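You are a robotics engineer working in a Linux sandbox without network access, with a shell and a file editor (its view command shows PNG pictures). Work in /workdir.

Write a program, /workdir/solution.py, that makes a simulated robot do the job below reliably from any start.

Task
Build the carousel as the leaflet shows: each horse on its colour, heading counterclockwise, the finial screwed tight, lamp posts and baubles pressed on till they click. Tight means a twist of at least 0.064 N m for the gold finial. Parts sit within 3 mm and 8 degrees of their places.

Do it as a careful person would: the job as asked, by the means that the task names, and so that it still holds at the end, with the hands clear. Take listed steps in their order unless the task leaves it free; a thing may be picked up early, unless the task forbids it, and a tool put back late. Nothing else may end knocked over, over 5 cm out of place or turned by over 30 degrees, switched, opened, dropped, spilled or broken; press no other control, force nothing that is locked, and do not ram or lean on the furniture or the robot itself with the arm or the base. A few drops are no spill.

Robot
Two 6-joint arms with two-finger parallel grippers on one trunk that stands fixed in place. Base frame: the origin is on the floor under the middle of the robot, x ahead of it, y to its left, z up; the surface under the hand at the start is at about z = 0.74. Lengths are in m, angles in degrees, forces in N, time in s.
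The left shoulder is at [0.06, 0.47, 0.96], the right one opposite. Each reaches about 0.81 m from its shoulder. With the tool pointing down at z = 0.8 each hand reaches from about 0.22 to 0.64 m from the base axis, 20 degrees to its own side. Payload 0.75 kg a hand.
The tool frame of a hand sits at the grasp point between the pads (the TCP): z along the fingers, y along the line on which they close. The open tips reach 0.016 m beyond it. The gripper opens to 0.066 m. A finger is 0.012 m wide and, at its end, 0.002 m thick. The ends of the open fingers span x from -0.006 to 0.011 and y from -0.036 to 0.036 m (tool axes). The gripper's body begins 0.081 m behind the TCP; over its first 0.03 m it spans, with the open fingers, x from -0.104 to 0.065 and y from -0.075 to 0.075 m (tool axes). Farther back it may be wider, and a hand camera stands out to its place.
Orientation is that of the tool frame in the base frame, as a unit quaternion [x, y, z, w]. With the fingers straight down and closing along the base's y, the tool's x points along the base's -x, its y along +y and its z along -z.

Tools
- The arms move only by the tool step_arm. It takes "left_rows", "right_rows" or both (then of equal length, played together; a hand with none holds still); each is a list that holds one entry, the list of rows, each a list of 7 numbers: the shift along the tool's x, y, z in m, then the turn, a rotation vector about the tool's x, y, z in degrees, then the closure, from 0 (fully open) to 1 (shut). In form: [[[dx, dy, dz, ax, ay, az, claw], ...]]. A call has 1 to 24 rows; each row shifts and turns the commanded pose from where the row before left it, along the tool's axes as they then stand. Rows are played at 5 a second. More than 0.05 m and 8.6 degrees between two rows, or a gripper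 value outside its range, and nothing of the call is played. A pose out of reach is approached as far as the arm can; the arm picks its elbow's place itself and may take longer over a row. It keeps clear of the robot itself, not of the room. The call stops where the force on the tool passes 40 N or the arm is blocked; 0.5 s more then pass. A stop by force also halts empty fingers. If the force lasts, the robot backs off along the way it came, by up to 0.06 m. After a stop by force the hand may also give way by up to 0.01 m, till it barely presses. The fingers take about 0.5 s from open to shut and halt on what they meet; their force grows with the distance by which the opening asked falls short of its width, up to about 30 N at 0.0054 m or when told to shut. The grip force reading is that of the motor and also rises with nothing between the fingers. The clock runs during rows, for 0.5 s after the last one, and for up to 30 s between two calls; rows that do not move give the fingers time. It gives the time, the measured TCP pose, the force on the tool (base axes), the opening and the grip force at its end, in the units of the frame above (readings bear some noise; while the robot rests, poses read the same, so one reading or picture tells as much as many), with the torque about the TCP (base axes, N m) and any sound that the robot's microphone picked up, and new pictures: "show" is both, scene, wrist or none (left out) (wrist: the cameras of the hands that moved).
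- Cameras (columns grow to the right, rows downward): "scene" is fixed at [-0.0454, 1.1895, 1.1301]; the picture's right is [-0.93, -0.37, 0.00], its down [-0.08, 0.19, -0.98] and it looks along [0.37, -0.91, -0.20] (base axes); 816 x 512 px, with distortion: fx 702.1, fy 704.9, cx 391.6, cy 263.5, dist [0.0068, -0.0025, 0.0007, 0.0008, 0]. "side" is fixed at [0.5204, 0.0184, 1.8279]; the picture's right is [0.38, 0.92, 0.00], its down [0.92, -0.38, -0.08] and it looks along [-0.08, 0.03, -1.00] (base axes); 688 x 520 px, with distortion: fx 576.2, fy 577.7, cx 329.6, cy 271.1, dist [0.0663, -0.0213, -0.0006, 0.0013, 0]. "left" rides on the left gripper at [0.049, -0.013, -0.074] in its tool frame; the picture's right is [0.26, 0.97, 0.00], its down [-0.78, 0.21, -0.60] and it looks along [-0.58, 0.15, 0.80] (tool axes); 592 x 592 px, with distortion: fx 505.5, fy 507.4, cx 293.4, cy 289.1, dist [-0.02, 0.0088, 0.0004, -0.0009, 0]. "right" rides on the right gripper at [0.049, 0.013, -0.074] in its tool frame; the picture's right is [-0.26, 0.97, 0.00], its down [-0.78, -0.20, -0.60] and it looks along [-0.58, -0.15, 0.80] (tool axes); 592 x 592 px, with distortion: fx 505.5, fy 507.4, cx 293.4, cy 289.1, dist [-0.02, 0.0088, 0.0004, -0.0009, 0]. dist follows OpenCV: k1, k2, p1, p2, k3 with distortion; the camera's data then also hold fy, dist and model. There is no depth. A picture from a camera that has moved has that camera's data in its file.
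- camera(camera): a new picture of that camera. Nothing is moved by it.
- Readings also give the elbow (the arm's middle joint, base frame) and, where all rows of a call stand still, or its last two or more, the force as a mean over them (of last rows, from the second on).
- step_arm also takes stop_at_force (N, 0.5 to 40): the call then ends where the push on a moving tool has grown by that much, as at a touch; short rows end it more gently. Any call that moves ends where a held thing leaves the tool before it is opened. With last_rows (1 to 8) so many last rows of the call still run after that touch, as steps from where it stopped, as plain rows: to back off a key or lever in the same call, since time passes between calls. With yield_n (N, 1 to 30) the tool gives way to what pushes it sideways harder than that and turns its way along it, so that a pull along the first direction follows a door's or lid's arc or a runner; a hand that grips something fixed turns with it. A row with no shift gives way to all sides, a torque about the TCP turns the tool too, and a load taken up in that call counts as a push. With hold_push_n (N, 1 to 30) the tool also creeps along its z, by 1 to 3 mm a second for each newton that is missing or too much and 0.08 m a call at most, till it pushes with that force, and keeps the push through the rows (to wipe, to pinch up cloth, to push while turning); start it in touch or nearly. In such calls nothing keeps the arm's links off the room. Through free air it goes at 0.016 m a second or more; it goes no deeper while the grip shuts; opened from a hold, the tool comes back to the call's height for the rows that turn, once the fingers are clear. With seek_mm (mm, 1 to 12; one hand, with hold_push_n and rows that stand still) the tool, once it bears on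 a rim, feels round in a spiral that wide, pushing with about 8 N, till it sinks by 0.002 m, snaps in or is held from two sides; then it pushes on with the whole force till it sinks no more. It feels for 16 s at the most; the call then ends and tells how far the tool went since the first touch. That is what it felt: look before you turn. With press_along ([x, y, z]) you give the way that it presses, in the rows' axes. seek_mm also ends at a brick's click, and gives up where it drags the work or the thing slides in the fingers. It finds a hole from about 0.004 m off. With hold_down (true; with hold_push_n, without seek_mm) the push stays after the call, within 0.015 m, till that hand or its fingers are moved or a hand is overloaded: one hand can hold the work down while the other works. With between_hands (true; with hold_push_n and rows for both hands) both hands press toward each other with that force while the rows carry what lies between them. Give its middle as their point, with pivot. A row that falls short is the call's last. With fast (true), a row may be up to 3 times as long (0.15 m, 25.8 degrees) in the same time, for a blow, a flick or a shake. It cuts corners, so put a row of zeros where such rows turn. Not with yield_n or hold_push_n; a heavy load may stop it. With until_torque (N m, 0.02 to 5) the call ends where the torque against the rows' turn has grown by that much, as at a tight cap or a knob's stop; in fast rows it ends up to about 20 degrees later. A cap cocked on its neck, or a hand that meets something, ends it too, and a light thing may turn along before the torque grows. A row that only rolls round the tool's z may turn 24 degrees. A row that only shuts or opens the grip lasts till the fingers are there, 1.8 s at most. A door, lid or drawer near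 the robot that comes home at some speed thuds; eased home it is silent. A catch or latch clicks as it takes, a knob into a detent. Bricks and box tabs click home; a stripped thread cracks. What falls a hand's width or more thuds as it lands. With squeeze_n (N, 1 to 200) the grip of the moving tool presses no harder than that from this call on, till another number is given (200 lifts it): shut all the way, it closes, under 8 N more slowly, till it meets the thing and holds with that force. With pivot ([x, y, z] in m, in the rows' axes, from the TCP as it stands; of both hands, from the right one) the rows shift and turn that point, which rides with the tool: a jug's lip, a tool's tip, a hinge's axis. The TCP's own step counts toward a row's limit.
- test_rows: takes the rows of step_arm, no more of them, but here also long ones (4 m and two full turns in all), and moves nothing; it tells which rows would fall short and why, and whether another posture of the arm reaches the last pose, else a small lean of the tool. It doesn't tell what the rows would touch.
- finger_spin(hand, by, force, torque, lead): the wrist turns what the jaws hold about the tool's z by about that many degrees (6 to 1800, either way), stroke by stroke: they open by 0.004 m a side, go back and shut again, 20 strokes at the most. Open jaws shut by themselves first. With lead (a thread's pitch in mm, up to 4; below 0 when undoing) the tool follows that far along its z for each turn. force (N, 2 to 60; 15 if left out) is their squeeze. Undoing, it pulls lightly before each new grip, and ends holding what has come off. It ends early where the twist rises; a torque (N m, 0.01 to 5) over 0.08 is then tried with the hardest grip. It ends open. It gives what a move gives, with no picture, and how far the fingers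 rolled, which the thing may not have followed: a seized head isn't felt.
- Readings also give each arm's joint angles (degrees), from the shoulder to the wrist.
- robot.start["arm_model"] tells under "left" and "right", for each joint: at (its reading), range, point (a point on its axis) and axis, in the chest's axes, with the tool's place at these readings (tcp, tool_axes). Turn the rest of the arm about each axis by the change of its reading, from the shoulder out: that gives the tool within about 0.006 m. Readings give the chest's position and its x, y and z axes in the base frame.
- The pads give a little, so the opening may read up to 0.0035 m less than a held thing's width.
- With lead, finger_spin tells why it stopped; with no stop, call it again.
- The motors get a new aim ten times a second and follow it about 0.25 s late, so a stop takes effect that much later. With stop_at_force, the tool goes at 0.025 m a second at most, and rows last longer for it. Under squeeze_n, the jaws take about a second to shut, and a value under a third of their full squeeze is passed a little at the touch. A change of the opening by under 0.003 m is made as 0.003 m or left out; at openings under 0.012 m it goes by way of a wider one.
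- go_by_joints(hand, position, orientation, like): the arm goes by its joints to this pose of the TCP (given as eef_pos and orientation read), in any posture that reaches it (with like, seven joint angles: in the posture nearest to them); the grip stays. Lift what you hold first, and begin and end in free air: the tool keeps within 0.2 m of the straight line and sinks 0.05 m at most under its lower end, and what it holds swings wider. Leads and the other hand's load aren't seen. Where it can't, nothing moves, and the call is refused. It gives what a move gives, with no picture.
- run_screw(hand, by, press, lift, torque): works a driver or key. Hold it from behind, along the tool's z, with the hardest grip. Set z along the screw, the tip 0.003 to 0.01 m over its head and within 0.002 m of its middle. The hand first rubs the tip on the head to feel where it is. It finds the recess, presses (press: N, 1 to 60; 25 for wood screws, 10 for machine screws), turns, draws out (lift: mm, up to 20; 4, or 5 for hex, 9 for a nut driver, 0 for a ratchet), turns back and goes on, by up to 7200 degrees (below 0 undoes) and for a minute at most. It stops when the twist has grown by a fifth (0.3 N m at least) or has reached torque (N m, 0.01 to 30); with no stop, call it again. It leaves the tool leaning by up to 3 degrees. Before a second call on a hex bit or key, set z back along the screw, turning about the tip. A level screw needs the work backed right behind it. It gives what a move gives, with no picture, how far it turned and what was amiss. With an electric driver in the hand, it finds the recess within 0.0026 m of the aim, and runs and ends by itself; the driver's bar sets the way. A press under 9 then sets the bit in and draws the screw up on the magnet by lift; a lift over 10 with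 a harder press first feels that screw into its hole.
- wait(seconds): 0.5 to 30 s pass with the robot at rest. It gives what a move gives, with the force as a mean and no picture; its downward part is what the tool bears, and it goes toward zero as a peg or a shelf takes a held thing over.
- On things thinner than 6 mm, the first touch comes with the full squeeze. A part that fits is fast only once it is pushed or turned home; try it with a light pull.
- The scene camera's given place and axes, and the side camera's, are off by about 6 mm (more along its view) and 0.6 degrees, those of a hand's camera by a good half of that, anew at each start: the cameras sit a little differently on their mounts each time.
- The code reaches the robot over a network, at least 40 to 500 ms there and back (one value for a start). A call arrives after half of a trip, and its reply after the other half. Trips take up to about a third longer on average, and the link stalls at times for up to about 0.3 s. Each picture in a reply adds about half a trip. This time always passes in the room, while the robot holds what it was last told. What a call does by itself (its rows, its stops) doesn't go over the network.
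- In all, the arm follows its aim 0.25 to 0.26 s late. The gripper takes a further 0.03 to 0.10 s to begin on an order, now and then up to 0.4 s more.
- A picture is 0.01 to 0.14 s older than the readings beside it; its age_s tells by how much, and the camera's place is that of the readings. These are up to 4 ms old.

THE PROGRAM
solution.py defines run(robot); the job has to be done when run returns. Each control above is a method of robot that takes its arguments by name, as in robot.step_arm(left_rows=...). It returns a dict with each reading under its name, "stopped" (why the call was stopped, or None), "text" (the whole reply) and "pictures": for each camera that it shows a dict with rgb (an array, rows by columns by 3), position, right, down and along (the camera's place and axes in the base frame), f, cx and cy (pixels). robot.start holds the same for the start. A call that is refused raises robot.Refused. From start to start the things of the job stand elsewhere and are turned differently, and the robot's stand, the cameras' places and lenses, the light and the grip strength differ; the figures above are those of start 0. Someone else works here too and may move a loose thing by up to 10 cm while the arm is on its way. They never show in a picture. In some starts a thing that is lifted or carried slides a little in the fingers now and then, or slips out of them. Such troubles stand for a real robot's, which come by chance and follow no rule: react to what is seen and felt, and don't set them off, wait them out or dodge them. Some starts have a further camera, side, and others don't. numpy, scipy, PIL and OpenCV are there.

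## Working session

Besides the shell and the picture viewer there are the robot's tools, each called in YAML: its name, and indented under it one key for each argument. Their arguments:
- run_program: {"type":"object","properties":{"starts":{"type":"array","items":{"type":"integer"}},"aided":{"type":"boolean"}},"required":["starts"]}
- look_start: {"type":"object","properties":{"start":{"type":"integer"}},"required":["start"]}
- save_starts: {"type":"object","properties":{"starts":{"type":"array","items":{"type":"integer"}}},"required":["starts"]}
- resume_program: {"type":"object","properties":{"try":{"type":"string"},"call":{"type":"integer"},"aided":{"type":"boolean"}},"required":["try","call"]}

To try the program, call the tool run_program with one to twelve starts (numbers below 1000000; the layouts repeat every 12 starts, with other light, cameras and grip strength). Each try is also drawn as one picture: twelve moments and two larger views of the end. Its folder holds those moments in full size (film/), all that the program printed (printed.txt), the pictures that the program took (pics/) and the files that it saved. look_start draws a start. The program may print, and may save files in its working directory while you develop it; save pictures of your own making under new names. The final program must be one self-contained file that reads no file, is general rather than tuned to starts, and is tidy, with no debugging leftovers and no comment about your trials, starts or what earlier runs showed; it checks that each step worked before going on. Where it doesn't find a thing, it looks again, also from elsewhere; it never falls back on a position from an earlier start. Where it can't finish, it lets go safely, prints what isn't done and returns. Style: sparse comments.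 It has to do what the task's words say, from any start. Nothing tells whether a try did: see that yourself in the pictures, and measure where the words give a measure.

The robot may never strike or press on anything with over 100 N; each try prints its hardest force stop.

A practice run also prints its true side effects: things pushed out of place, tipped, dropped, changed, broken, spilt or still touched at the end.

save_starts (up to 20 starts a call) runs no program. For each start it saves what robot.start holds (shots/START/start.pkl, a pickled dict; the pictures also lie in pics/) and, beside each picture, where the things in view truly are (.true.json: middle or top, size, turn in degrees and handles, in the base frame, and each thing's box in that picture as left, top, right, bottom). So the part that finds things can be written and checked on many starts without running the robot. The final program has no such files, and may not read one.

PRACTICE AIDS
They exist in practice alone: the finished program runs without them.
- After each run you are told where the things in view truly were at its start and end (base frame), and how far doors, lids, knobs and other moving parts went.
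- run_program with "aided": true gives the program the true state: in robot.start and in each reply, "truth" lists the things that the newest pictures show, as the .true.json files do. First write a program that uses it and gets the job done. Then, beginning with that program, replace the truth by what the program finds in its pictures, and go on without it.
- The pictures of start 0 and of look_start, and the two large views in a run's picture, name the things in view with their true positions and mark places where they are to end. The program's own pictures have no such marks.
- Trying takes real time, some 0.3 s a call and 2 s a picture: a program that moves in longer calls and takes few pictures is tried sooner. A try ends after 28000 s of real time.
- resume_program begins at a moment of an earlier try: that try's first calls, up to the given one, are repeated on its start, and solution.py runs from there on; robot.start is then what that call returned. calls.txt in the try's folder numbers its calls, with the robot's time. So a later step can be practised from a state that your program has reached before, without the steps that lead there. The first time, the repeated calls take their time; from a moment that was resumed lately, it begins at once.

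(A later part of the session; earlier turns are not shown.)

```bash
cd /workdir; cat src/70_bench.py src/80_hands.py
```

```text
# ---------------------------------------------------------------- the bench as the robot knows it

WORK_AREA = (np.abs(SEARCH_AREA[..., :2] - (-0.06, 0)) < (0.27, 0.56)).all(2)
ON_DECK = norm(SEARCH_AREA[..., :2], axis=2) < DECK_RADIUS
SWEEPS = ([(0.13, 0.02), (0.1, 0.17), (0.1, 0.34), (-0.04, 0.42), (-0.19, 0.36), (-0.03, 0.22), (-0.19, 0.15), (-0.17, -0.02)],
          [(0.12, 0.09), (0.12, 0.26), (0.04, 0.46), (-0.13, 0.48), (-0.25, 0.3), (-0.11, 0.28), (-0.1, 0.1), (-0.26, 0.05)])
DECK_IN_PLACE = DECK, np.eye(4)
RESTING_SPREAD = 6, 6, 1.5, 2, 2, 15
BERTH = shift(*combos((-3, 3), (-3, 3)) * MM)


class Part:
    """One of the things to be fitted; its pose is the last one known."""

    def __init__(self, kind):
        self.kind, self.shape, self.pose, self.state = kind, kind.shape, None, MISSING

    @property
    def middle(self):
        return apply(self.pose, [self.shape.middle])[0]


class Bench:
    """Both arms, the parts and the fixed things around them."""

    def __init__(self, robot):
        self.robot = robot
        self.arms = [Arm(robot, side) for side in ("left", "right")]
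        self.parts = [Part(kind) for kind in SEARCH_ORDER for _ in range(4 if kind in (POST, BAUBLE) else 1)]
        self.clutter = np.zeros_like(WORK_AREA)
        self.scenery = np.float32(np.maximum(0.06, TABLE_Z + 1.9 * (FLOOR_PLAN[..., 0] - 0.15)))

    def those(self, state, *kinds):
        return [part for part in self.parts if part.state == state and (not kinds or part.kind in kinds)]

    def things(self, *without):
        """The (shape, pose) pairs of the deck and of the parts that lie about or are fitted."""
        return [DECK_IN_PLACE] + [(p.shape, p.pose) for p in self.those(LOOSE) + self.those(FITTED) if p not in without]

    def around(self, point):
        return [part for part in self.those(LOOSE) if norm(part.middle - point) < part.shape.radius + 5 * MM]

    def terrain(self, *without):
        """The height map without these parts. Standing horses tip at a touch and get a wider berth."""
        berths = [(horse.shape, offset @ horse.pose) for horse in self.those(LOOSE, *HORSES) + self.those(FITTED, *HORSES)
                  if horse not in without and horse.pose[2, 2] > 0.9 for offset in BERTH]
        return Terrain(self.scenery, self.things(*without) + berths)

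    def other(self, arm):
        return self.arms[arm is self.arms[0]]

    def nearer(self, point):
        return min(self.arms, key=lambda arm: norm(arm.base[:2, 3] - point[:2]))

    def surroundings(self, arm):
        other = self.other(arm)
        return Terrain(self.scenery, self.things(), limbs(other) + burden(other))

    def move(self, arm, q):
        """Takes an arm to a posture, round the parts and the other arm."""
        travel(arm, q, self.surroundings(arm))

    def move_to_best(self, arm, postures, costs):
        """Takes an arm to the cheapest of these postures that it can get to; gives its index."""
        for _ in range(min(len(postures), 4)):
            index = costs.argmin()
            try:
                self.move(arm, postures[index])
                return index
            except NoWay:
                costs = costs + 9 * bell((postures - postures[index]) * JOINT_WEIGHTS, 15 * DEG)
        raise NoWay(f"the {arm.side} camera cannot be brought there")

    def park(self, arm):
        """Takes an arm out of the way, and first the other one if that shuts it in."""
        if np.abs(arm.q - PARKED).max() > 6 * DEG:
            try:
                self.move(arm, PARKED)
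            except NoWay:
                self.move(self.other(arm), PARKED)
                self.move(arm, PARKED)

    def open_wide(self, arm):
        """Opens an empty hand, where there is room for that."""
        if arm.claw and not arm.part:
            if not self.terrain().clears(arm.tool()[None], FULL_OPENING, 3 * MM)[0]:
                self.park(arm)
            arm.rest(2, FULL_OPENING)

    def look_at(self, arm, target, distance, sight=DOWN, margin=0.03):
        """Takes a picture of a point, from as near to this line of sight as the arm can."""
        self.park(self.other(arm))
        self.open_wide(arm)
        q, sights, cost = viewpoints(arm, target, distance * np.array([0.85, 1, 1.15]), self.terrain(), margin)
        cost += 6 * (cast(target - 5 * MM * DOWN, -sights, self.things(*self.around(target)))[0] < distance)
        self.move_to_best(arm, q, cost + 8 * norm(sights - sight, axis=1) ** 2 + 0.2 * norm(q - arm.q, axis=1))
        view = arm.look()
        view.screens += burden(arm)
        return view

    def look_round(self, arm, shots):
        """Pictures for those of the shots (arguments of look_at) that the arm gets to."""
        views = []
        for shot in shots:
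            with suppress(NoWay):
                views.append(self.look_at(arm, *shot))
        if not views:
            raise NoWay(f"the {arm.side} camera cannot be brought there")
        return views

    def find_deck(self, arm):
        for target in ((0, 0, 0), (0, 0.15, 0), (0, -0.15, 0), (-0.12, 0, 0), (-0.12, 0.25, 0), (-0.12, -0.25, 0)):
            view = self.look_at(arm, np.array(target), 0.34, margin=0.07)
            guess = spot_deck(view, 0.3, np.arange(0, 360, 10) * DEG)
            sighting = guess is not None and sight_deck(view, guess)
            if sighting:
                arm.stand = inv(guess) @ arm.stand
                arm.calibrate(view.q, *sighting)
                return view
        raise Trouble("the carousel's deck is not to be seen")

    def calibrate(self, arm, count=10):
        """Looks at the deck from postures that differ as much as they can; gives the views."""
        views = [self.find_deck(arm)]
        terrain, visited = self.terrain(), [arm.q]
        while len(views) < count:
            if len(visited) > 2 * count:
                raise Trouble("the deck is not seen well enough")
            margin = 0.06 if len(views) < 4 else 0.025
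            q, sights, cost = viewpoints(arm, np.zeros(3), (0.17, 0.22, 0.28, 0.34), terrain, margin)
            novelty = norm((q[:, None] - visited) * (3, 2, 1.5, 1, 1, 0.8), axis=2).min(1)
            cost = 0.3 * cost + 0.12 * norm(q - arm.q, axis=1) + 9 * (sights[:, 2] > -0.55) - novelty
            visited.append(q[self.move_to_best(arm, q, cost)])
            view = arm.look()
            guess = spot_deck(view, 0.07, np.arange(-8, 9, 4) * DEG)
            sighting = guess is not None and sight_deck(view, guess)
            if sighting:
                arm.calibrate(view.q, *sighting)
                views.append(view)
        for view in views:
            arm.locate(view)
        return views

    def sweep(self, arm, spots):
        """Pictures of this arm's half of the bench."""
        return self.look_round(arm, [(np.array([x, -arm.signs[0] * y, TRAY_Z]), 0.3) for x, y in spots])

    def bareness(self, views):
        for view in views:
            view.cover([DECK_IN_PLACE])
        return poll(SEARCH_AREA, views, [WOOD, GREY])

    def platform(self):
        """A height map of what the arms stand on."""
        left, right = (arm.base[:3, 3] for arm in self.arms)
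        ahead = (FLOOR_PLAN - left[:2]) @ unit(np.cross(left - right, -DOWN))[:2]
        beside = np.minimum(norm(FLOOR_PLAN - left[:2], axis=2), norm(FLOOR_PLAN - right[:2], axis=2))
        return np.select([beside < 0.125, ahead < 0.13], [left[2], left[2] - 0.11], TABLE_Z)

    def map_scenery(self, views):
        """Whatever wide thing hides the table, and is neither deck nor canopy, counts as a steep mound."""
        known = norm(SEARCH_AREA[..., :2], axis=2) < 0.105
        for canopy in self.those(LOOSE, CANOPY):
            known |= norm(SEARCH_AREA[..., :2] - canopy.pose[:2, 3], axis=2) < 0.09
        clutter = cv2.morphologyEx(np.uint8((self.bareness(views) < 0.4) & ~known), cv2.MORPH_OPEN, disc_mask(7))
        clutter |= np.maximum.accumulate(clutter * (SEARCH_AREA[..., 0] > TRAY_HIGH[0]))
        self.clutter = cv2.dilate(clutter, disc_mask(1)) > 0
        wide = cv2.resize(np.uint8(self.clutter), FLOOR_PLAN.shape[1::-1], interpolation=cv2.INTER_NEAREST)
        mound = 0.01 * wide + 2.2 * CELL * cv2.distanceTransform(wide, cv2.DIST_L2, 3)
        mound = np.minimum(mound, np.where(FLOOR_PLAN[..., 0] > TRAY_HIGH[0], 0.35, 0.11))
        self.scenery = np.float32(np.max([ground(FLOOR_PLAN), TABLE_Z + mound, self.platform()], 0))
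        stamp(self.scenery, TRAY, np.eye(4))

    def seek(self, views, kinds=SEARCH_ORDER):
        """Looks in these views for the missing parts, first off the deck and then on it."""
        bare = self.bareness(views)
        busy = (cv2.dilate(np.uint8(bare < 0.5), disc_mask(2)) > 0) & ~self.clutter
        for on_deck, kind in itertools.product((False, True), kinds):
            missing, things = self.those(MISSING, kind), self.things()
            if missing:
                area = ON_DECK if on_deck else WORK_AREA & (bare < 0.3 if kind is CANOPY else busy)
                for view in views:
                    view.cover(things[on_deck:])
                for part, pose in zip(missing, search(kind, views, things, len(missing), area, on_deck)):
                    part.pose, part.state = pose, LOOSE

    def sight(self, part, views, least=0.4):
        """Sets a part's pose right by close views."""
        kind, things = part.kind, self.things(part)
        for view in views:
            view.cover(not_behind(things, view.pose[:3, 3], apply(part.pose, part.shape.points[:80])))
        near = climb(part.shape, part.pose[None], views)[0][0]
        fits = [refine(kind, start, views, things, anchored(kind, start, RESTING_SPREAD), (12, 7, 4, 3, 2))
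                for start in (part.pose, near, *look_alikes(kind, near))]
        pose, quality = best_fit([(fits[0][0], fits[0][1] + 0.04), *fits])
        if quality < least:
            part.state = MISSING
            raise Trouble(f"the {kind.name} is not where it was")
        part.pose = right_way_round(kind, facing(kind.period * (kind not in COLUMNS), part.pose, pose), views)
        part.state = LOOSE

    def review(self, views):
        """Counts those loose parts as missing whose places these views show without them."""
        for part in self.those(LOOSE):
            near = [view for view in views if view.holds(view.project(apply(part.pose, part.shape.points[:20]))).all()]
            for view in near:
                view.cover(self.things(part))
            near = [view for view in near if view.shows(view.project(apply(part.pose, part.shape.points[:40]))).mean() > 0.7]
            if near and likeness(part.shape, climb(part.shape, part.pose[None], near[:3])[0][:1], near[:3])[0] < 0.15:
                part.state = MISSING

    def survey(self):
        """Calibrates the arms and finds the parts and the things around them."""
        views = []
        for arm in self.arms:
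            views += self.calibrate(arm) + self.sweep(arm, SWEEPS[0])
        self.map_bench(views)
        if self.those(MISSING):
            self.map_bench(views + [view for arm in self.arms for view in self.sweep(arm, SWEEPS[1])])

    def map_bench(self, views):
        self.seek(views, [CANOPY])
        self.map_scenery(views)
        self.seek(views)

    def find(self):
        """Looks for the missing parts: about where they were, then all over the bench."""
        views = []
        for part in self.those(MISSING):
            if part.state == MISSING and part.pose is not None:
                spot = np.r_[part.middle[:2], ground(part.middle)]
                near = self.look_round(self.nearer(spot), [(spot, 0.25, unit(DOWN + (x, y, 0)))
                                                           for x, y in ((-0.2, 0), (0.3, 0.6), (0.3, -0.6))])
                self.review(near)
                with suppress(Trouble):
                    self.sight(part, near, 0.6)
                self.seek(near)
                views += near
        for spots in SWEEPS:
            if self.those(MISSING):
                views += [view for arm in self.arms for view in self.sweep(arm, spots)]
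                self.review(views)
                self.seek(views)

# ---------------------------------------------------------------- picking up and putting down

HELD_SPREAD = 3, 0.5, 3, 3, 10, 3
PINCH = shift(PAD_END[0], 0, 10 * MM)


def clamped(shape, hold, opening):
    """A part's pose in the hand once the pads have centred it and set its axis square to them or along them."""
    axis, lengthwise = hold[:3, 2], abs(opening + MM - 2 * shape.middle[2]) < 3 * MM
    squaring = twist(np.r_[0, 0, 0, between(axis, axis * ((0, 1, 0) if lengthwise else (1, 0, 1)))])
    hold = PINCH @ squaring @ inv(PINCH) @ hold
    return shift(y=-apply(hold, [shape.middle])[0, 1]) @ hold


class Hands(Bench):
    """Picks parts up, measures how they sit in the hand and puts them down."""

    def measure(self, part, pose, views, spread=(3, 3, 3, 5, 5, 5)):
        """Fits a part to close views, from about this pose; gives the pose and how good it is."""
        kind, things = part.kind, self.things(part)
        spread = (*spread[:5], 0.7) if kind in COLUMNS else spread
        starts = pose @ turn(Z, np.array([0, -6, 6] if kind is CANOPY else [0]) * DEG)
        return best_fit(refine(kind, start, views, things, anchored(kind, start, spread), (10, 6, 4, 3, 2, 2))
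                        for start in starts)

    def square_up(self, column, pose, views, trust=0.15):
        """A column's pose with the turn of its square ends measured anew."""
        turned = squared(column.kind, pose, views, self.things(column), trust)
        return self.measure(column, turned, views, (1, 1, 1, 2, 2, 2))[0]

    def examine(self, column):
        """Finds out how the square ends of a loose column are turned."""
        if socketed(column.pose):
            column.pose = shift(*column.pose[:3, 3])
            return
        arm, end = self.nearer(column.middle), column.pose[:3, 3]
        toward = unit(column.pose[:2, 2] + 0.3 * (end - arm.base[:3, 3])[:2])
        views = self.look_round(arm, [(end, 0.18, unit(turn(Z, side * 40 * DEG)[:3, :2] @ toward + 0.5 * DOWN), 0.02)
                                      for side in (-1, 1)])
        self.sight(column, views)
        column.pose = self.square_up(column, column.pose, views, 0)

    def go_over(self, arm, tool):
        """Takes a hand to a posture short of a grip from which its camera sees the part."""
        back, rise = combos(range(0, 70, 20), range(10, 120, 10)) * MM
        tools = raised(tool @ shift(z=-back), rise)
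        q = arm.joints(tools, arm.joints(tool))
        aside = np.arccos(unit((inv(tools @ arm.mount) @ tool @ PINCH)[:, :3, 3])[:, 2])
        costs = 0.3 * np.minimum(arm.cost(q), 30) + 50 * (np.abs(back - 0.04) + rise) + 15 * np.maximum(aside - 22 * DEG, 0)
        free = self.terrain().passes(arm, q, 12 * MM) & (norm(arm.tool(q) - tools, axis=(1, 2)) < 0.02)
        try:
            self.move_to_best(arm, q[free], costs[free])
        except NoWay:
            arm.mishaps.append(arm.joints(tool))
            raise

    def grasp(self, arm, part, tool, opening):
        """Takes a part with this pose of the hand and lifts it; False if a close look shows that it lies otherwise."""
        self.park(self.other(arm))
        self.open_wide(arm)
        self.go_over(arm, tool)
        known, middle = part.pose, shift(*part.shape.middle)
        self.sight(part, [arm.look()])
        if (norm(gap(known @ middle, part.pose @ middle).reshape(2, 3), axis=1) > (5 * MM, 10 * DEG)).any():
            return False
        tool = part.pose @ inv(known) @ tool
        above = max(arm.tool()[2, 3] - tool[2, 3], 0.02)
        arm.glide(raised(tool, above), raised(tool, 15 * MM), opening=opening)
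        arm.poise(raised(tool, 5 * MM), PAD_END, 2 * MM, 2)
        arm.land(tool)
        arm.confirm(tool, 3 * MM)
        hold = inv(arm.tool()) @ part.pose
        arm.rest(5, 0)
        arm.part, arm.hold, part.state = part, clamped(part.shape, hold, arm.opening), HELD
        arm.lift(above)
        if part.kind not in HORSES:
            self.feel_hold(arm)
        elif arm.opening > 5 * MM:
            raise Trouble("the fingers have missed the horse's pole")
        return True

    def refit_hold(self, arm, views, fit):
        """Measures how the part sits in the hand, even if it has slid or swung there or is held end for end.

        False if it is not made out."""
        bulk = BULKS.get(arm.part.kind)
        ways = np.array([arm.hold] if bulk is None else [arm.hold, arm.hold @ bulk @ turn(X, np.pi) @ inv(bulk)])
        fits = [fit(pose) for pose in arm.tool() @ ways]
        if best_fit(fits)[1] < 0.6:
            x, z, swing = RANDOM.normal(0, (5 * MM, 5 * MM, 25 * DEG * len(ways)), (1500, 3)).T
            poses = arm.tool() @ PINCH @ shift(x, 0, z) @ turn(Y, swing) @ inv(PINCH) @ RANDOM.choice(ways, len(x))
            fits += [fit(pose) for pose in poses[np.argsort(-likeness(arm.part.shape, poses, views))[:3]]]
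        pose, quality = best_fit([(fits[0][0], fits[0][1] + 0.03), *fits])
        if quality > 0.35:
            arm.hold = inv(arm.tool()) @ pose
        return quality > 0.35

    def feel_hold(self, arm):
        """Measures the hold with the hand's own camera."""
        view, kind = arm.look(), arm.part.kind
        view.cover([])
        self.refit_hold(arm, [view], lambda start: refine(
            kind, start, [view], [], anchored(kind, start, HELD_SPREAD, arm.tool() @ PINCH), (16, 10, 6, 4, 3)))

    def hover(self, arm, tool):
        """Brings a hand over this pose, as high as suits the arm."""
        self.park(self.other(arm))
        heights = np.linspace(HOVER, LINE_UP, 5)
        q = arm.joints(raised(tool, heights), arm.joints(tool))
        self.move(arm, q[np.argmin(np.minimum(arm.cost(q), 9) - 40 * heights)])

    def carry(self, arm, pose):
        """Brings the part in a hand over this pose. A horse swings easily about its thin pole and is measured there."""
        self.hover(arm, pose @ inv(arm.hold))
        if arm.part.kind in HORSES:
            before = arm.hold
            self.feel_hold(arm)
            if norm(gap(before, arm.hold)[3:]) > 10 * DEG:
                raise Trouble(f"the {arm.part.kind.name} has swung in the fingers")

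    def let_go(self, arm, part, pose, state):
        part.pose, part.state, arm.part = pose, state, None
        with suppress(Trouble):
            arm.slacken()
        width = max(arm.opening + MM, part.kind.width)
        roomy = self.terrain(part).clears(raised(arm.tool(), 4 * MM)[None], width + FINGER_ROOM)[0]
        arm.rest(3, width + (FINGER_ROOM if roomy else RELEASE_ROOM))
        arm.lift(HOVER, pace=0.01)

    def put_down(self, arm, pose, state=LOOSE):
        self.carry(arm, pose)
        tool = pose @ inv(arm.hold)
        arm.poise(raised(tool, 7 * MM), PAD_END, 2 * MM, 2)
        arm.land(raised(tool, -3 * MM))
        arm.confirm(raised(tool, -MM), 10 * MM)
        self.let_go(arm, arm.part, pose, state)

    def set_aside(self, arm):
        """Puts the part in this hand down in the open: at rest if that can be done, or else to be looked for."""
        part, terrain = arm.part, self.terrain()
        part.pose = arm.held()
        places = resting_places(part, self.arms, terrain)
        cost, _, place = best_pose(arm, places, terrain, FINGER_ROOM, 2.0 * (part.kind is POST) * places[:, 2, 2])
        if np.isfinite(cost):
            return self.put_down(arm, place)
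        attitudes = turn(Z, np.arange(0, 360, 30) * DEG)[:, None] @ [part.pose, turn(Y, np.pi) @ arm.hold]
        attitudes[..., :3, 3] = 0
        places = [shift(*spot) @ attitudes for spot in free_spots(part.shape.radius, self.arms, terrain)]
        places = dropped(part.shape, np.reshape(places, (-1, 4, 4)) @ shift(*-part.shape.middle))
        places = raised(places, np.array([[0], [5], [10]]) * MM).reshape(-1, 4, 4)
        cost, _, place = best_pose(arm, places, terrain, FINGER_ROOM, 300 * apply(places, [part.shape.middle])[:, 0, 2])
        if not np.isfinite(cost):
            raise Trouble(f"there is no place to put the {part.kind.name} down")
        self.put_down(arm, place, MISSING)
        self.find()

    def fetch(self, part, goals):
        """Ends with the part in a hand that can bring it to each of the goals; gives that arm."""
        for _ in range(7):
            terrain = self.terrain(part)
            route = Route(part, goals, self.arms, terrain)
            if part.state != LOOSE or not np.isfinite(route.cost):
                raise Trouble(f"no hand can bring the {part.kind.name} to its place")
            if self.grasp(route.arm, part, route.tool, route.opening):
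                rise = part.kind.mouth + LINE_UP
                direct = np.mean([best_pose(route.arm, goal[None], terrain, RELEASE_ROOM, rise=rise)[0] for goal in goals])
                onward, _, place = best_pose(route.arm, route.places, terrain, FINGER_ROOM, route.worth)
                if np.isfinite(direct) and direct < onward + 1:
                    return route.arm
                if np.isfinite(onward):
                    self.put_down(route.arm, place)
                else:
                    self.set_aside(route.arm)
        raise Trouble(f"the {part.kind.name} does not come into a useful grip")
```

```bash
cd /workdir; cat src/85_fitting.py src/90_builder.py
```

```text
# ---------------------------------------------------------------- fitting parts

AIM_SPOTS = combos(*[np.arange(-2, 2.01, 0.1) * MM] * 2).T
TENON_TURNS = np.array([0, 0, 3, -3, 5.5, -5.5]) * DEG
PINCH_FORCES, THUMB_FORCES = (6, 9, 12, 15, 18, 18), np.minimum(np.arange(6, 48, 3), 28)
THUMB_GAP, THREAD = 5 * MM, 6 * MM
FINIAL_OPENING, FINIAL_SQUEEZE, FINIAL_TORQUE = FINIAL.width + FINGER_ROOM, 20, 0.09


class Seat:
    """The place of a part on the deck, or on the part that carries it."""

    def __init__(self, offset, carrier=None):
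        self.offset, self.carrier = offset, carrier

    @property
    def base(self):
        return (self.carrier.shape, self.carrier.pose) if self.carrier else DECK_IN_PLACE

    @property
    def pose(self):
        return self.base[1] @ self.offset


class Fitter(Hands):
    """Sets parts into their seats with one hand while the other hand's camera watches."""

    def watch_posts(self, watcher, points):
        """Postures from which the free arm's camera sees these points, their costs and the costs of pairing them."""
        worker, middle = self.other(watcher), points.mean(0)
        drops = np.linspace(0, worker.part.kind.mouth + LINE_UP, 3) if worker.part else [0]
        hanging = [(shape, raised(pose, -drop)) for shape, pose in limbs(worker) + burden(worker) for drop in drops]
        terrain = Terrain(self.scenery, self.things(), hanging)
        q, sights, cost = viewpoints(watcher, middle, (0.15, 0.18, 0.22, 0.27), terrain, 22 * MM)
        eyes, blockers = (watcher.tool(q) @ watcher.mount)[:, :3, 3], self.things() + limbs(worker)
        hidden = np.mean([cast(p, unit(eyes - p), blockers)[0] < norm(eyes - p, axis=1) for p in points], 0)
        cost = 0.3 * cost + 8 * hidden + 10 * norm(eyes - middle, axis=1) + 8 * (sights[:, 2] + 0.5) ** 2
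        level = unit(sights[:, :2])
        return q, cost, 4 * (level @ level.T) ** 2 + 0.1 * norm(q - q[:, None], axis=2)

    def witness(self, watcher):
        view = watcher.look()
        view.screens += limbs(self.other(watcher))[:3]
        view.cover([])
        return view

    def register(self, views, seat):
        """Sets the poses of these views right by the thing that bears the seat."""
        if seat.carrier and seat.carrier.kind is CANOPY:
            seat.carrier.pose = self.measure(seat.carrier, seat.carrier.pose, views, (1, 1, 0.3, 1, 1, 5))[0]
        shape, pose = seat.base
        others = [thing for thing in self.things() if thing[0] is not shape] + sum(map(burden, self.arms), [])
        stiffness = np.diag(np.repeat([1 / (1.5 * MM), 1 / (0.5 * DEG)], 3) ** 2)
        for view in views:
            seen, view.met, _, _ = fit_shape(shape, pose, [view], lambda p: (stiffness, gap(p, pose)), others, (10, 6, 4, 3, 2, 2))
            view.pose = pose @ inv(seen) @ view.pose
            view.screens = [(screen, pose @ inv(seen) @ place) for screen, place in view.screens]
        return views

    def watch(self, watcher, points, seat):
        """Two views of these points from different sides."""
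        self.open_wide(watcher)
        q, cost, pairing = self.watch_posts(watcher, points)
        partners = (cost + pairing).min(1, initial=np.inf)
        first = self.move_to_best(watcher, q, cost + partners + 1e-3 * norm(q - watcher.q, axis=1))
        view = self.witness(watcher)
        self.move_to_best(watcher, q, cost + pairing[first])
        return self.register([view, self.witness(watcher)], seat)

    def approach(self, arm, seat):
        kind = arm.part.kind
        cost, _, goal = best_pose(arm, seat.pose[None], self.terrain(), 2 * MM, rise=kind.mouth + LINE_UP)
        if not np.isfinite(cost):
            raise Trouble(f"the {kind.name} cannot be brought to its place in this grip")
        self.hover(arm, raised(goal, kind.mouth) @ inv(arm.hold))

    def line_up(self, arm, seat):
        """Holds the part just over its seat and has the other hand measure how it sits; gives its goal."""
        part, mouth = arm.part, arm.part.kind.mouth
        arm.glide(raised(facing(part.kind.period, arm.held(), seat.pose), mouth + LINE_UP) @ inv(arm.hold))
        views = self.watch(self.other(arm), apply(seat.pose, [(0, 0, mouth + z * MM) for z in (0, 12, 24)]), seat)
        if not self.refit_hold(arm, views, lambda start: self.measure(part, start, views)):
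            raise Trouble(f"the {part.kind.name} does not sit well in the hand")
        if part.kind in COLUMNS:
            arm.hold = inv(arm.tool()) @ self.square_up(part, arm.held(), views)
        return facing(part.kind.period, arm.held(), seat.pose)

    def peck(self, arm, goal):
        """Sets the part lightly on the likeliest spots, one after the other, till it sinks in."""
        mouth, foot = raised(goal, arm.part.kind.mouth), arm.hold[:3, 3]
        depth = np.clip(0.45 * arm.part.kind.mouth, 2.8 * MM, 4.5 * MM)
        bite = min(0.76 * depth, 0.6 * arm.part.kind.mouth)
        arm.poise(raised(mouth, 4 * MM) @ inv(arm.hold), foot, 0.8 * MM, 3)
        odds, drift = bell(AIM_SPOTS, 0.5 * MM), np.zeros(2)
        for angle in TENON_TURNS * (arm.part.kind in COLUMNS):
            spot = AIM_SPOTS[cv2.GaussianBlur(odds.reshape(41, 41), (0, 0), 3).argmax()]
            arm.land(shift(*spot - drift, -depth) @ mouth @ turn(Z, angle) @ inv(arm.hold))
            offset = (arm.held() - mouth)[:3, 3]
            if -bite - 0.2 * MM < offset[2] < 2.2 * MM - depth:
                arm.play([arm.aim + arm.give(1.5 * DOWN, foot)] * 2)
            if (arm.held() - mouth)[2, 3] < -bite:
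                return True
            drift += 0.4 * (offset[:2] - spot)
            odds *= 1 - 0.9 * bell(AIM_SPOTS - offset[:2], 0.33 * MM)
        return False

    def enter(self, arm, seat):
        """Gets the part into its seat, as far as it goes without force; gives the pose that it has when home."""
        kind = arm.part.kind
        self.approach(arm, seat)
        for _ in range(6):
            goal = self.line_up(arm, seat)
            if norm(gap(arm.held(), goal)[3:]) > 7 * DEG:
                arm.lift(LINE_UP)
                self.approach(arm, seat)
            elif self.peck(arm, goal):
                views, held = self.register([self.witness(self.other(arm))], seat), arm.held()
                pose, quality = refine(kind, held, views, self.things(), anchored(kind, held, (1, 1, 3, 4, 4, 1)))
                goal = facing(0, held, shift(*(held - goal)[:2, 3]) @ goal)
                entered = quality > 0.3 and (pose - seat.pose)[2, 3] < max(kind.mouth - 1.2 * MM, 1.2 * MM)
                if entered and self.sink(arm, goal):
                    return goal
        raise Trouble(f"the {kind.name} does not go in")

    def sink(self, arm, goal):
        """Slides a part down into its seat; False if it sticks."""
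        for height in np.arange(0, arm.part.kind.mouth, 12 * MM)[::-1]:
            arm.glide(raised(goal, height) @ inv(arm.hold), pace=4 * MM)
            if (arm.held() - goal)[2, 3] > height + 12 * MM:
                break
        arm.play([arm.aim + arm.give(2 * DOWN, arm.hold[:3, 3])] * 2)
        return (arm.held() - goal)[2, 3] < 5 * MM

    def clicked(self):
        return any(arm.clicked for arm in self.arms)

    def press(self, arm, point, floor, forces, centring):
        """Presses with a point of the tool, force after force, till there is a click or it sinks to the place `floor`.

        `centring` is the share of its sideways drift that is made good each time, so that a tall part does not jam."""
        aim = arm.aim
        with suppress(Trouble):
            for force in forces:
                offset = apply(arm.tool(), [point])[0] - floor
                if self.clicked() or offset[2] < 0:
                    break
                aim = aim + centring * (arm.joints(shift(*-offset[:2]) @ arm.tool(), arm.q) - arm.q)
                arm.play([aim + arm.give(force * DOWN, point)] * 2)

    def thumb(self, part):
        """Presses a part home with the fingertips on its top."""
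        top = raised(part.pose, 2 * part.shape.middle[2] - MM)
        corners = shift(*PAD_END) @ shift(-5 * MM * np.clip(SLANTS / (15 * DEG), -1, 1))
        tools = top @ SPINS @ inv(corners @ turn(Y, np.pi - SLANTS))[:, None]
        costs = np.array([effort(arm, tools, self.terrain(part), THUMB_GAP) for arm in self.arms]) + 3 * SLANT_COSTS[:, None]
        if not np.isfinite(costs.min()):
            raise Trouble(f"no hand gets at the top of the {part.kind.name}")
        side, slant, spin = np.unravel_index(costs.argmin(), costs.shape)
        arm, tool, point = self.arms[side], tools[slant, spin], corners[slant, :3, 3]
        self.hover(arm, tool)
        arm.rest(4, THUMB_GAP)
        arm.poise(raised(tool, 6 * MM), point, 0.8 * MM)
        arm.land(raised(tool, -2 * MM))
        self.press(arm, point, top[:3, 3] + 9 * MM * DOWN, THUMB_FORCES, 1.0 * (part.kind is POST))
        arm.slacken()
        arm.lift(HOVER)

    def view_of(self, part, seat):
        watcher = max(self.arms, key=lambda arm: norm(arm.tool()[:2, 3] - part.pose[:2, 3]))
        return self.watch(watcher, apply(part.pose, part.shape.points[:5]), seat)

    def inspect(self, part, seat):
        """Measures a part that has been let go; gives how far it is from its seat, as a nudge."""
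        views = self.view_of(part, seat)
        part.pose, quality = self.measure(part, part.pose, views, (1.5, 1.5, 2, 4, 4, 5))
        if quality < 0.35:
            part.state = MISSING
            raise Trouble(f"the {part.kind.name} is not in its place")
        if part.kind is LOWER:
            part.pose = self.square_up(part, part.pose, views)
        middle = shift(*part.shape.middle)
        return gap(facing(part.kind.period, part.pose, seat.pose) @ middle, part.pose @ middle)

    @contextmanager
    def astride(self, arm, tool, opening):
        """Brings the open fingers down about a fitted part, and afterwards takes them off it whatever has happened."""
        arm.rest(2, opening)
        self.hover(arm, tool)
        arm.poise(raised(tool, 8 * MM), PAD_END, 1.5 * MM, 3)
        arm.land(tool)
        arm.confirm(tool, 3 * MM)
        try:
            yield
        finally:
            arm.rest(2, opening, squeeze_n=200)
            arm.lift(HOVER)

    def true_up(self, lead, tolerance):
        """Turns the canopy lightly by its hub till it is square with the deck, but for this lead."""
        canopy = self.those(FITTED, CANOPY)[0]
        for _ in range(3):
            self.view_of(canopy, Seat(np.eye(4), canopy))
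            angle = wrap(lead - np.arctan2(*canopy.pose[1::-1, 0]), CANOPY.period)
            if abs(angle) < tolerance:
                break
            cost, arm, tool, opening = best_grip(canopy, self.arms, self.terrain(canopy), SLANT_COSTS[:, None])
            if not np.isfinite(cost):
                raise Trouble("no hand gets at the canopy's hub")
            with self.astride(arm, tool, opening):
                arm.rest(8, 0, squeeze_n=5)
                arm.glide(canopy.pose @ turn(Z, angle) @ inv(canopy.pose) @ tool)
            canopy.pose = canopy.pose @ turn(Z, angle)

    def screw(self, finial, seat):
        """Turns the finial down till it withstands the torque."""
        terrain, home = self.terrain(finial), raised(upright(seat.pose), -THREAD)
        arm, tools = max(((arm, longest_stroke(arm, raised(home, 2 * MM), hold, terrain))
                          for hold in holds(FINIAL)[::-1] for arm in self.arms), key=lambda stroke: len(stroke[1]))
        if len(tools) < 5:
            raise Trouble("no hand can turn the finial")
        with self.astride(arm, raised(tools[0], finial.pose[2, 3] - home[2, 3]), FINIAL_OPENING):
            self.wind(arm, finial, home, tools)

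    def resistance(self, arm, tools):
        """Turns the hand through these poses; gives the mean torque that it then bears."""
        arm.glide(*tools)
        torques = [arm.wrench[5]]
        for _ in range(2):
            arm.rest()
            torques.append(arm.wrench[5])
        return np.mean(torques)

    def wind(self, arm, finial, home, tools):
        """Turns stroke by stroke, first with open fingers, till the torque twice in a row is well over that of free turning.

        The last strokes are short, as the fingers slide on the tight finial and would then lever it aside."""
        free, firm, short = [], 0, 0
        for count in range(8 * len(SPINS) // len(tools) + 40):
            pose, quality = self.measure(finial, finial.pose, [self.witness(arm)], (1.5, 1.5, 2, 2, 2, 2))
            if quality < 0.35:
                raise Trouble("the finial is not to be seen")
            left, idle = np.clip(pose[2, 3] - home[2, 3], 0, THREAD), count < 3
            finial.pose, stroke = raised(home, left), raised(tools, left - MM)
            short += bool(short or left < 0.9 * MM)
            if not idle:
                arm.rest(4, 0, squeeze_n=FINIAL_SQUEEZE + max(short - 28, 0))
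                if abs(arm.opening - 23 * MM) > 2.4 * MM:
                    raise Trouble("the fingers have missed the finial")
            torque = self.resistance(arm, stroke[1:4])
            firm = firm + 1 if not idle and torque > np.percentile(free, 70) + FINIAL_TORQUE else 0
            if firm >= 2 and left < 1.5 * MM:
                return
            if idle or not (short or firm):
                free.append(torque)
            if idle or short or firm:
                stroke = stroke[:4]
            arm.glide(*stroke[4:])
            arm.rest(2, FINIAL_OPENING, squeeze_n=200)
            arm.glide(*raised(stroke[::-1], MM))
        raise Trouble("the finial does not get tight")

# ---------------------------------------------------------------- the leaflet

QUARTERS = turn(Z, np.arange(4) * 90 * DEG)
# The canopy is set a little ahead, as screwing the finial down takes it along.
CANOPY_LEAD = 2.5 * DEG
# The kind of part, the kind that carries it and its pose on that.
STEPS = [*((POST, None, QUARTERS[k] @ shift(47 * MM, 47 * MM)) for k in (0, 3, 1, 2)),
         *((HORSES[k], None, QUARTERS[k] @ shift(48 * MM, 0, -10 * MM) @ QUARTERS[1]) for k in (0, 1, 3, 2)),
         (LOWER, None, shift(z=-10 * MM)),
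         (UPPER, LOWER, shift(z=40 * MM)),
         (CANOPY, UPPER, shift(z=50 * MM) @ turn(Z, CANOPY_LEAD)),
         (FINIAL, CANOPY, shift(z=46 * MM + THREAD)),
         *((BAUBLE, CANOPY, QUARTERS[k] @ shift(54 * MM, 0, 21.7 * MM)) for k in (0, 1, 3, 2))]
AWKWARD = 7


def built_before(kind):
    """The (shape, pose) pairs of all that will stand when the last part of this kind is fetched."""
    last = max(index for index, step in enumerate(STEPS) if step[0] is kind)
    things, poses = [DECK_IN_PLACE], {None: np.eye(4)}
    for fitted, carrier, offset in STEPS[:last]:
        poses[fitted] = poses[carrier] @ offset
        things.append((fitted.shape, poses[fitted]))
    return things


class Builder(Fitter):
    """Works through the leaflet's steps."""

    def __init__(self, robot):
        super().__init__(robot)
        self.done = 0

    def grip_cost(self, part, terrain=None):
        return best_grip(part, self.arms, terrain or self.terrain(part))[0]

    def move_aside(self, part):
        _, arm, tool, opening = best_grip(part, self.arms, self.terrain(part))
        if self.grasp(arm, part, tool, opening):
            self.set_aside(arm)

    def push(self, arm, stroke):
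        """Lowers the part in the hand to one pose, slides it to another and back, and lifts it."""
        self.carry(arm, stroke[0])
        start, end = stroke @ inv(arm.hold)
        arm.poise(raised(start, 6 * MM), arm.hold[:3, 3], 1.5 * MM, 3)
        arm.land(start)
        arm.confirm(start, 4 * MM)
        arm.glide(end, pace=4 * MM)
        arm.glide(raised(start, MM), pace=8 * MM)
        arm.lift(HOVER)

    def rake(self, part):
        """Pushes a part that no hand gets at into the open, with the foot of a horse."""
        horses = [horse for horse in self.those(LOOSE, *HORSES) if horse is not part and self.grip_cost(horse) < AWKWARD]
        if not horses:
            raise Trouble(f"no hand gets at the {part.kind.name}")
        base = self.nearer(part.middle).base[:2, 3]
        horse, arm = min(horses, key=lambda h: abs(norm(h.middle[:2] - base) - 0.45) - h.pose[2, 2]), None
        for _ in range(14):
            terrain = self.terrain(part, horse)
            strokes, shifts, costs = Raking(part, self.arms, terrain).pushes(horse.shape)
            totals = costs + [(efforts(horse.kind, stroke, self.arms, terrain, RELEASE_ROOM).mean(1)
                               + SLANT_COSTS[:, None]).min() for stroke in strokes]
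            if not np.isfinite(totals).any():
                raise Trouble(f"the {part.kind.name} cannot be pushed")
            if arm:
                as_held = costs + effort(arm, strokes @ inv(arm.hold), terrain, arm.opening).mean(1)
                if as_held.min() < totals.min() + 3.5:
                    totals = as_held
                else:
                    self.set_aside(arm)
                    arm = None
            index = totals.argmin()
            arm = arm or self.fetch(horse, strokes[index])
            self.push(arm, strokes[index])
            part.pose, part.state = shift(*shifts[index]) @ part.pose, MISSING
            self.find()
            if part.state != LOOSE or self.grip_cost(part) < AWKWARD - 2:
                break
        self.set_aside(arm)

    def open_up(self, part):
        """Makes a part easier to get at, by moving a neighbour that is in the way or else by raking it out."""
        neighbours = [p for p in self.those(LOOSE) if p is not part and self.grip_cost(p) < AWKWARD]
        cost, _, tool, opening = best_grip(part, self.arms, self.terrain(part, *neighbours))
        if cost < AWKWARD:
            blockers = [p for p in neighbours
                        if not Terrain(self.scenery - 1, [(p.shape, p.pose)]).clears(tool[None], opening, 5 * MM)]
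        else:
            blockers = [p for p in neighbours if norm(p.middle - part.middle) < 0.1]
        if blockers:
            self.move_aside(min(blockers, key=lambda p: norm(p.middle - part.middle)))
        else:
            self.rake(part)

    def make_way(self):
        """Brings those parts into the open that would be hard to get at once the carousel is growing."""
        for _ in range(24):
            shut_in = [part for part in self.those(LOOSE)
                       if part.kind not in (POST, *HORSES) and remote(part.middle, self.arms)
                       or self.grip_cost(part, Terrain(self.scenery, built_before(part.kind))) > AWKWARD]
            if not shut_in:
                return
            cost, part = min(((self.grip_cost(part), part) for part in shut_in), key=lambda option: option[0])
            if cost < AWKWARD:
                self.move_aside(part)
            else:
                self.open_up(part)

    def choose(self, kind):
        """The loose part of this kind that is easiest to take."""
        for _ in range(4):
            parts = self.those(LOOSE, kind)
            if not parts:
                raise Trouble(f"no {kind.name} is to be found")
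            cost, part = min(((self.grip_cost(part), part) for part in parts), key=lambda option: option[0])
            if np.isfinite(cost):
                return part
            self.open_up(part)
        raise Trouble(f"no hand gets at the {kind.name}")

    def set_in(self, kind, seat):
        """Fetches a part and leaves it in its seat."""
        part = self.choose(kind)
        if kind in COLUMNS:
            self.examine(part)
        arm = self.fetch(part, seat.pose[None])
        arm.clicked = self.other(arm).clicked = False
        goal = self.enter(arm, seat)
        if kind in (POST, BAUBLE):
            with suppress(NoWay):
                self.move(self.other(arm), PARKED)
            self.press(arm, arm.hold[:3, 3], goal[:3, 3] + (3 if kind is POST else 6) * MM * DOWN, PINCH_FORCES,
                       0.6 * (kind is POST))
        self.let_go(arm, part, facing(kind.period, goal, seat.pose), FITTED)
        return part

    def step(self, kind, carrier, offset):
        """Does one step of the leaflet, or what is left of it, and checks it."""
        if kind is FINIAL:
            self.true_up(CANOPY_LEAD, 3 * DEG)
        seat = Seat(offset, carrier and self.those(FITTED, carrier)[0])
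        there = [part for part in self.those(FITTED, kind) if norm((part.pose - seat.pose)[:3, 3]) < 0.02]
        part = there[0] if there else self.set_in(kind, seat)
        if kind in (POST, BAUBLE) and self.clicked():
            return
        miss = self.inspect(part, seat)
        if kind is CANOPY:
            miss[5] = 0
        if kind is FINIAL:
            miss[2] = max(miss[2], 0)
        if norm(miss[:3]) > 2.6 * MM or norm(miss[3:]) > 4.5 * DEG:
            part.state = LOOSE
            raise Trouble(f"the {kind.name} does not sit well")
        if kind is FINIAL:
            self.screw(part, seat)
        elif kind in (POST, BAUBLE):
            self.thumb(part)
            if not self.clicked():
                raise Trouble(f"the {kind.name} does not click")
            part.pose = seat.pose

    def recover(self):
        """Lifts the hands out of the work, empties them and looks for what is missing."""
        for arm in self.arms:
            if np.abs(arm.q - PARKED).max() > 6 * DEG:
                arm.lift(HOVER / 2 + (arm.part.kind.mouth if arm.part else 0))
        for arm in self.arms:
            if arm.part:
                self.set_aside(arm)

    def persist(self, job, *arguments, tries=12):
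        for arm in self.arms:
            arm.mishaps = []
        for attempt in range(1, tries + 1):
            try:
                if attempt > 1:
                    self.recover()
                    self.find()
                return job(*arguments)
            except Trouble as trouble:
                print(f"Trouble: {trouble}.")
                if attempt == tries:
                    raise

    def build(self):
        self.survey()
        self.persist(self.make_way)
        for step in STEPS[self.done:]:
            # The fingers work between the horses for the columns, so these are checked again before they are roofed in.
            rechecks = [earlier for earlier in STEPS if step[0] is CANOPY and earlier[0] in HORSES]
            for arguments in (*rechecks, step):
                self.persist(self.step, *arguments)
            self.done += 1
        self.persist(self.true_up, 0, 2 * DEG)

    def withdraw(self):
        """Empties the hands and takes them clear."""
        if any(arm.part for arm in self.arms):
            self.recover()
        for arm in sorted(self.arms, key=lambda arm: -norm(arm.tool()[:2, 3])):
            self.park(arm)


def run(robot):
    builder = Builder(robot)
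    try:
        builder.build()
    except Exception as trouble:
        print(f"Giving up: {trouble}.")
    with suppress(Trouble, robot.Refused):
        builder.persist(builder.withdraw, tries=3)
    undone = [kind.name for kind, _, _ in STEPS[builder.done:]]
    print("Not done: " + ", ".join(undone) + "." if undone else "The carousel is built.")
```

```bash
cd /workdir; cat dev/an.py; cat dev/ev.sh; cat dev/stub_full.py; cat dev/h.py; ls runs | tail -30; df -h . | tail -1
```

```text
from h import *
import glob,re
class L0(Log):
    def __init__(s): s.start={}
def light(run):
    """log without pictures (cached)"""
    f=f'/workdir/runs/{run}/light.pkl'
    import os
    if not os.path.exists(f):
        out=[]
        with open(f'/workdir/runs/{run}/log.pkl','rb') as g:
            while True:
                try: l=pickle.load(g)
                except Exception: break
                if l[2]: l[2]['pictures']={k:None for k in l[2].get('pictures') or {}}
                out.append(l)
        pickle.dump(out,open(f,'wb'))
    return pickle.load(open(f,'rb'))
def builder(run,t=0):
    f=[f for f in sorted(glob.glob(f'/workdir/runs/{run}/ck_*')) ]; g=[x for x in f if float(x.split('ck_')[1][:-4])<=t+.5] or f[:1]
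    return load_ck(g[-1],L0())
def calls(run,want):
    out={}
    with open(f'/workdir/runs/{run}/log.pkl','rb') as f:
        for n in range(max(want)+1):
            l=pickle.load(f)
            if n in want: out[n]=l
    return out
def views(run,ns,b=None):
    C=calls(run,ns); b=b or builder(run,C[ns[0]][2]['time_s']); V=[]
    for n in ns:
        r=C[n][2]
        for a in b.arms: a.note(r)
        a=[a for a in b.arms if a.side in r['pictures']][0]; a.rest=lambda **k:None; v=a.look(); v.truth=[dict(t,c=np.array(t['centre'])-b.O) for t in r.get('truth') or []]; V.append(v)
    return b,V
def show(ims,cols=4):
    import os
    cols=min(cols,len(ims))
    while len(ims)%cols: ims.append(ims[0]*0)
    if os.path.exists('/workdir/v/m.png'): os.remove('/workdir/v/m.png')
    cv2.imwrite('/workdir/v/m.png',np.vstack([np.hstack(ims[i:i+cols]) for i in range(0,len(ims),cols)]))
#!/bin/bash
# usage: ev.sh run [from] [to] [grep -v]
awk -v a=${2:-0} -v b=${3:-99999} '$1>=a && $1<=b' /workdir/runs/$1/ev.txt | sed 's/\[ */[/g; s/^ *//; s/  */ /g' | grep -v "zzzz${4:+\|$4}" | cut -c1-${W:-170}
import sys,os
sys.path.insert(0,'/workdir/dev')
from h import *
def run(robot):
    s=int(os.getcwd().split('start')[-1])
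    if s in (132,135,136): STEPS[10]=(CANOPY,UPPER,shift(z=50*MM)@turn(Z,(14 if s%2 else -9)*DEG))
    go(robot,cap=20,wall=12000)
"""full dev runs with traces (out.txt: every call; ev.txt: events) and checkpoints ck_<time>.pkl"""
from x import *
import lib, traceback, resource, io
SHARED={f'k{i}':k for i,k in enumerate(SEARCH_ORDER)}; SHARED.update({f's{i}':k.shape for i,k in enumerate(SEARCH_ORDER)})
class Stop(BaseException): pass
class P(pickle.Pickler):
    def persistent_id(s,o):
        if isinstance(o,Log): return 'robot'
        if isinstance(o,(Kind,Shape)): return next((n for n,v in SHARED.items() if v is o),None)
        if isinstance(o,dict) and 'time_s' in o: return 'reply'
def save_ck(b,tag):
    t=now(b)
    with open('ck_%06.1f.pkl'%t,'wb') as f: P(f).dump((b,RANDOM.bit_generator.state))
    return t
def load_ck(path,robot):
    class U(pickle.Unpickler):
        def persistent_load(s,n): return robot if n=='robot' else robot.start if n=='reply' else SHARED[n]
    b,st_=U(open(path,'rb')).load(); RANDOM.bit_generator.state=st_
    for a in b.arms: a.__dict__.setdefault('mishaps',[]); a.__dict__.setdefault('clicked',False)
    b.scenery=np.float32(np.maximum(b.scenery,b.platform())); return b
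def now(b): return max(a.reply['time_s'] for a in b.arms)
def mm(p): return '(%s)'%','.join('%.1f'%v for v in np.ravel(p)/MM)
def short(k): return k.name.replace('lamp ','').replace(' column','').replace(' horse','H')
TRUE={}
NAME={k:n for n,k in KINDS.items()}
def tru(b,part,pose=None):
    """error of the believed pose against the latest truth"""
    pose=part.pose if pose is None else pose
    if pose is None or b.O is None: return ''
    c=apply(pose,[mid(NAME[part.kind])])[0]; T=[t for t in TRUE.get('last',[]) if t['name']==NAME[part.kind]]
    if not T: return ' [no truth]'
    t=min(T,key=lambda t:norm(np.array(t['centre'])-b.O-c)); e=np.array(t['centre'])-b.O-c
    return ' [true-%s tilt%d yaw%d vs tilt%d yaw%d]'%(mm(e),t['tilt'],t['yaw'],np.arccos(np.clip(pose[2,2],-1,1))/DEG,np.arctan2(pose[1,0],pose[0,0])/DEG)
def instrument(b,cap,wall,until):
    EV=open('ev.txt','w',buffering=1); t0=time.time(); C=type(b); depth=[0]; b_troubles=[0]
    def ev(s): line='%4d t%.0f %s%s'%(b.robot.n,now(b),' '*depth[0],s); EV.write(line+'\n'); print('#',s)
    lib.ev=ev
    hook(b); note=Arm.note
    def n3(arm,reply):
        note(arm,reply)
        if reply.get('truth') and reply.get('pictures'): TRUE['last']=reply['truth']
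        if reply.get('heard'): ev('HEARD %s'%reply['heard'])
        if 'out of reach' in reply['text']: ev('REACH %s %s'%(callers(),reply['text'].split('out of reach')[1][38:130].split('\n')[0]))
        if reply['stopped']: ev('STOPPED %s %s'%(callers(),reply['stopped']))
        if time.time()-t0>wall: raise Stop('wall time')
    Arm.note=n3
    def wrap_(name,before=None,after=None,cls=C):
        f=getattr(cls,name)
        def g(s,*a,**k):
            if before: ev(name+' '+before(s,*a,**k)); depth[0]+=1
            try: r=f(s,*a,**k)
            finally: depth[0]-=bool(before)
            if after: ev(name+' -> '+after(r,s,*a,**k))
            return r
        setattr(cls,name,g)
    def stepping(s,kind,*a):
        if until is not None and s.done>=until: raise Stop('until')
        return '%d %s ck=%.1f cpu%.0f wall%.0f mem%d'%(s.done,short(kind),save_ck(s,'step'),time.process_time(),time.time()-t0,resource.getrusage(0).ru_maxrss/1024)
    def listing(s): return ' '.join('%s%s'%(short(p.kind),'?' if p.state==MISSING else '(%d,%d,t%d)'%(*p.middle[:2]/MM,np.arccos(np.clip(p.pose[2,2],-1,1))/DEG)) for p in s.parts if p.state in(LOOSE,MISSING))
    wrap_('step',stepping); wrap_('make_way',lambda s:'ck=%.1f'%save_ck(s,''))
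    wrap_('map_bench',None,lambda r,s,v:'%d views cpu%.0f %s'%(len(v),time.process_time(),listing(s)))
    wrap_('find',lambda s:' '.join(short(p.kind) for p in s.those(MISSING)),None)
    wrap_('seek',None,lambda r,s,*a:'missing '+' '.join(short(p.kind) for p in s.those(MISSING)))
    wrap_('grasp',lambda s,arm,p,t,o:'%s %s %s %s op%.0f'%(short(p.kind),mm(p.middle),arm.side[0],desc(t),o/MM))
    wrap_('sight',None,lambda r,s,p,v,*a:mm(p.middle)+tru(s,p))
    wrap_('feel_hold',None,lambda r,s,arm:'op%.1f'%(arm.opening/MM)+tru(s,arm.part,arm.held()))
    wrap_('line_up',None,lambda r,s,arm,seat:desc(arm.tool())+tru(s,arm.part,arm.held()))
    wrap_('peck',None,lambda r,s,arm,g,**k:'%s %s'%(r,mm((arm.held()-g)[:3,3])))
    wrap_('press',None,lambda r,s,arm,p,f,*a:'clicks+%d z-floor %.1f F%s xy%s'%(s.clicked(),(apply(arm.tool(),[p])[0,2]-f[2])/MM,np.round(arm.wrench[:3]),mm((apply(arm.tool(),[p])[0]-f)[:2])))
    wrap_('view_of',None,lambda r,s,p,seat:short(p.kind)+tru(s,p)*(p.kind is CANOPY))
    wrap_('true_up',lambda s,*a:'ck=%.1f'%save_ck(s,'')); wrap_('astride',lambda s,arm,t,o:arm.side+' '+desc(t))
    wrap_('sink',None,lambda r,s,arm,g:'%s %s'%(r,mm((arm.held()-g)[:3,3])))
    wrap_('inspect',None,lambda r,s,p,seat:'%s %s'%(mm(r[:3]),np.round(r[3:]/DEG,1))+tru(s,p))
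    wrap_('wind',lambda s,arm,f,h,t:'%s n%d %s'%(arm.side,len(t),desc(t[0])),lambda r,s,arm,f,h,t:'z%.1f'%(f.pose[2,3]/MM))
    def stroke(r,s,arm,t):
        w=sys._getframe(2).f_locals; return 'left%.1f M%.2f free%.2f op%.1f'%(w['left']/MM,r,np.percentile(w['free'] or [0],70),arm.opening/MM)
    wrap_('resistance',None,stroke)
    wrap_('put_down',lambda s,arm,pose,*a:'%s tilt%d %s'%(mm(pose[:3,3]),np.arccos(np.clip(pose[2,2],-1,1))/DEG,a))
    for n in('rake','open_up','move_aside','thumb','examine'): wrap_(n,lambda s,p:short(p.kind)+mm(p.middle))
    wrap_('set_aside',lambda s,arm:arm.side); wrap_('recover',lambda s:''); wrap_('withdraw',lambda s:'')
    wrap_('calibrate',None,lambda r,s,arm,*a:'%s n%d err%s'%(arm.side,len(r),np.round(arm.errors[:6]/DEG,1)))
    init=Trouble.__init__
    def ti(s,*a):
        init(s,*a); names=[f.name for f in traceback.extract_stack() if '/src/' in f.filename]
        ev('TROUBLE %s @ %s'%(a[0],' '.join(names[-6:])))
    Trouble.__init__=ti
    rec=C.recover
    def rec2(s):
        b_troubles[0]+=1
        if b_troubles[0]>cap: raise Stop('too many troubles')
        return rec(s)
    C.recover=rec2
    return ev
def origin(robot):
    import os
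    return np.array([.525,Y0.get(int(os.getcwd().split('start')[-1])%12,0),.79])
def go(robot,cap=8,wall=7000,until=None,ck=None,job=None):
    out=sys.stdout; sys.stdout=open('out.txt','w',buffering=1); log=Log(robot)
    if ck:
        b=load_ck('/workdir/runs/'+ck,log); b.survey=lambda:None
    else: b=Builder(log); b.O=origin(robot)
    ev=instrument(b,cap,wall,until); res='ok'
    try:
        if job: job(b)
        elif ck:
            del b.survey
            if not b.done: b.persist(b.make_way)
            for step in STEPS[b.done:]: b.persist(b.step,*step); b.done+=1
        else: b.build()
        if not job: b.withdraw()
    except (Stop,Trouble) as e: res='END %s'%e
    except Exception: res='EXC '+traceback.format_exc()[-700:]
    ev(res+' cpu%.0f'%time.process_time()); print('done',b.done,'t%.0f'%now(b),res[-200:],file=out)
031_start114
031_start115
031_start116
031_start117
031_start118
031_start119
032_start120
032_start121
032_start122
032_start123
032_start124
032_start125
032_start126
032_start127
032_start128
032_start129
032_start130
032_start131
033_start132
033_start133
033_start134
033_start135
033_start136
033_start137
033_start138
033_start139
033_start140
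033_start141
033_start142
033_start143
/dev/vda        252G   20G   62G  24% /
```

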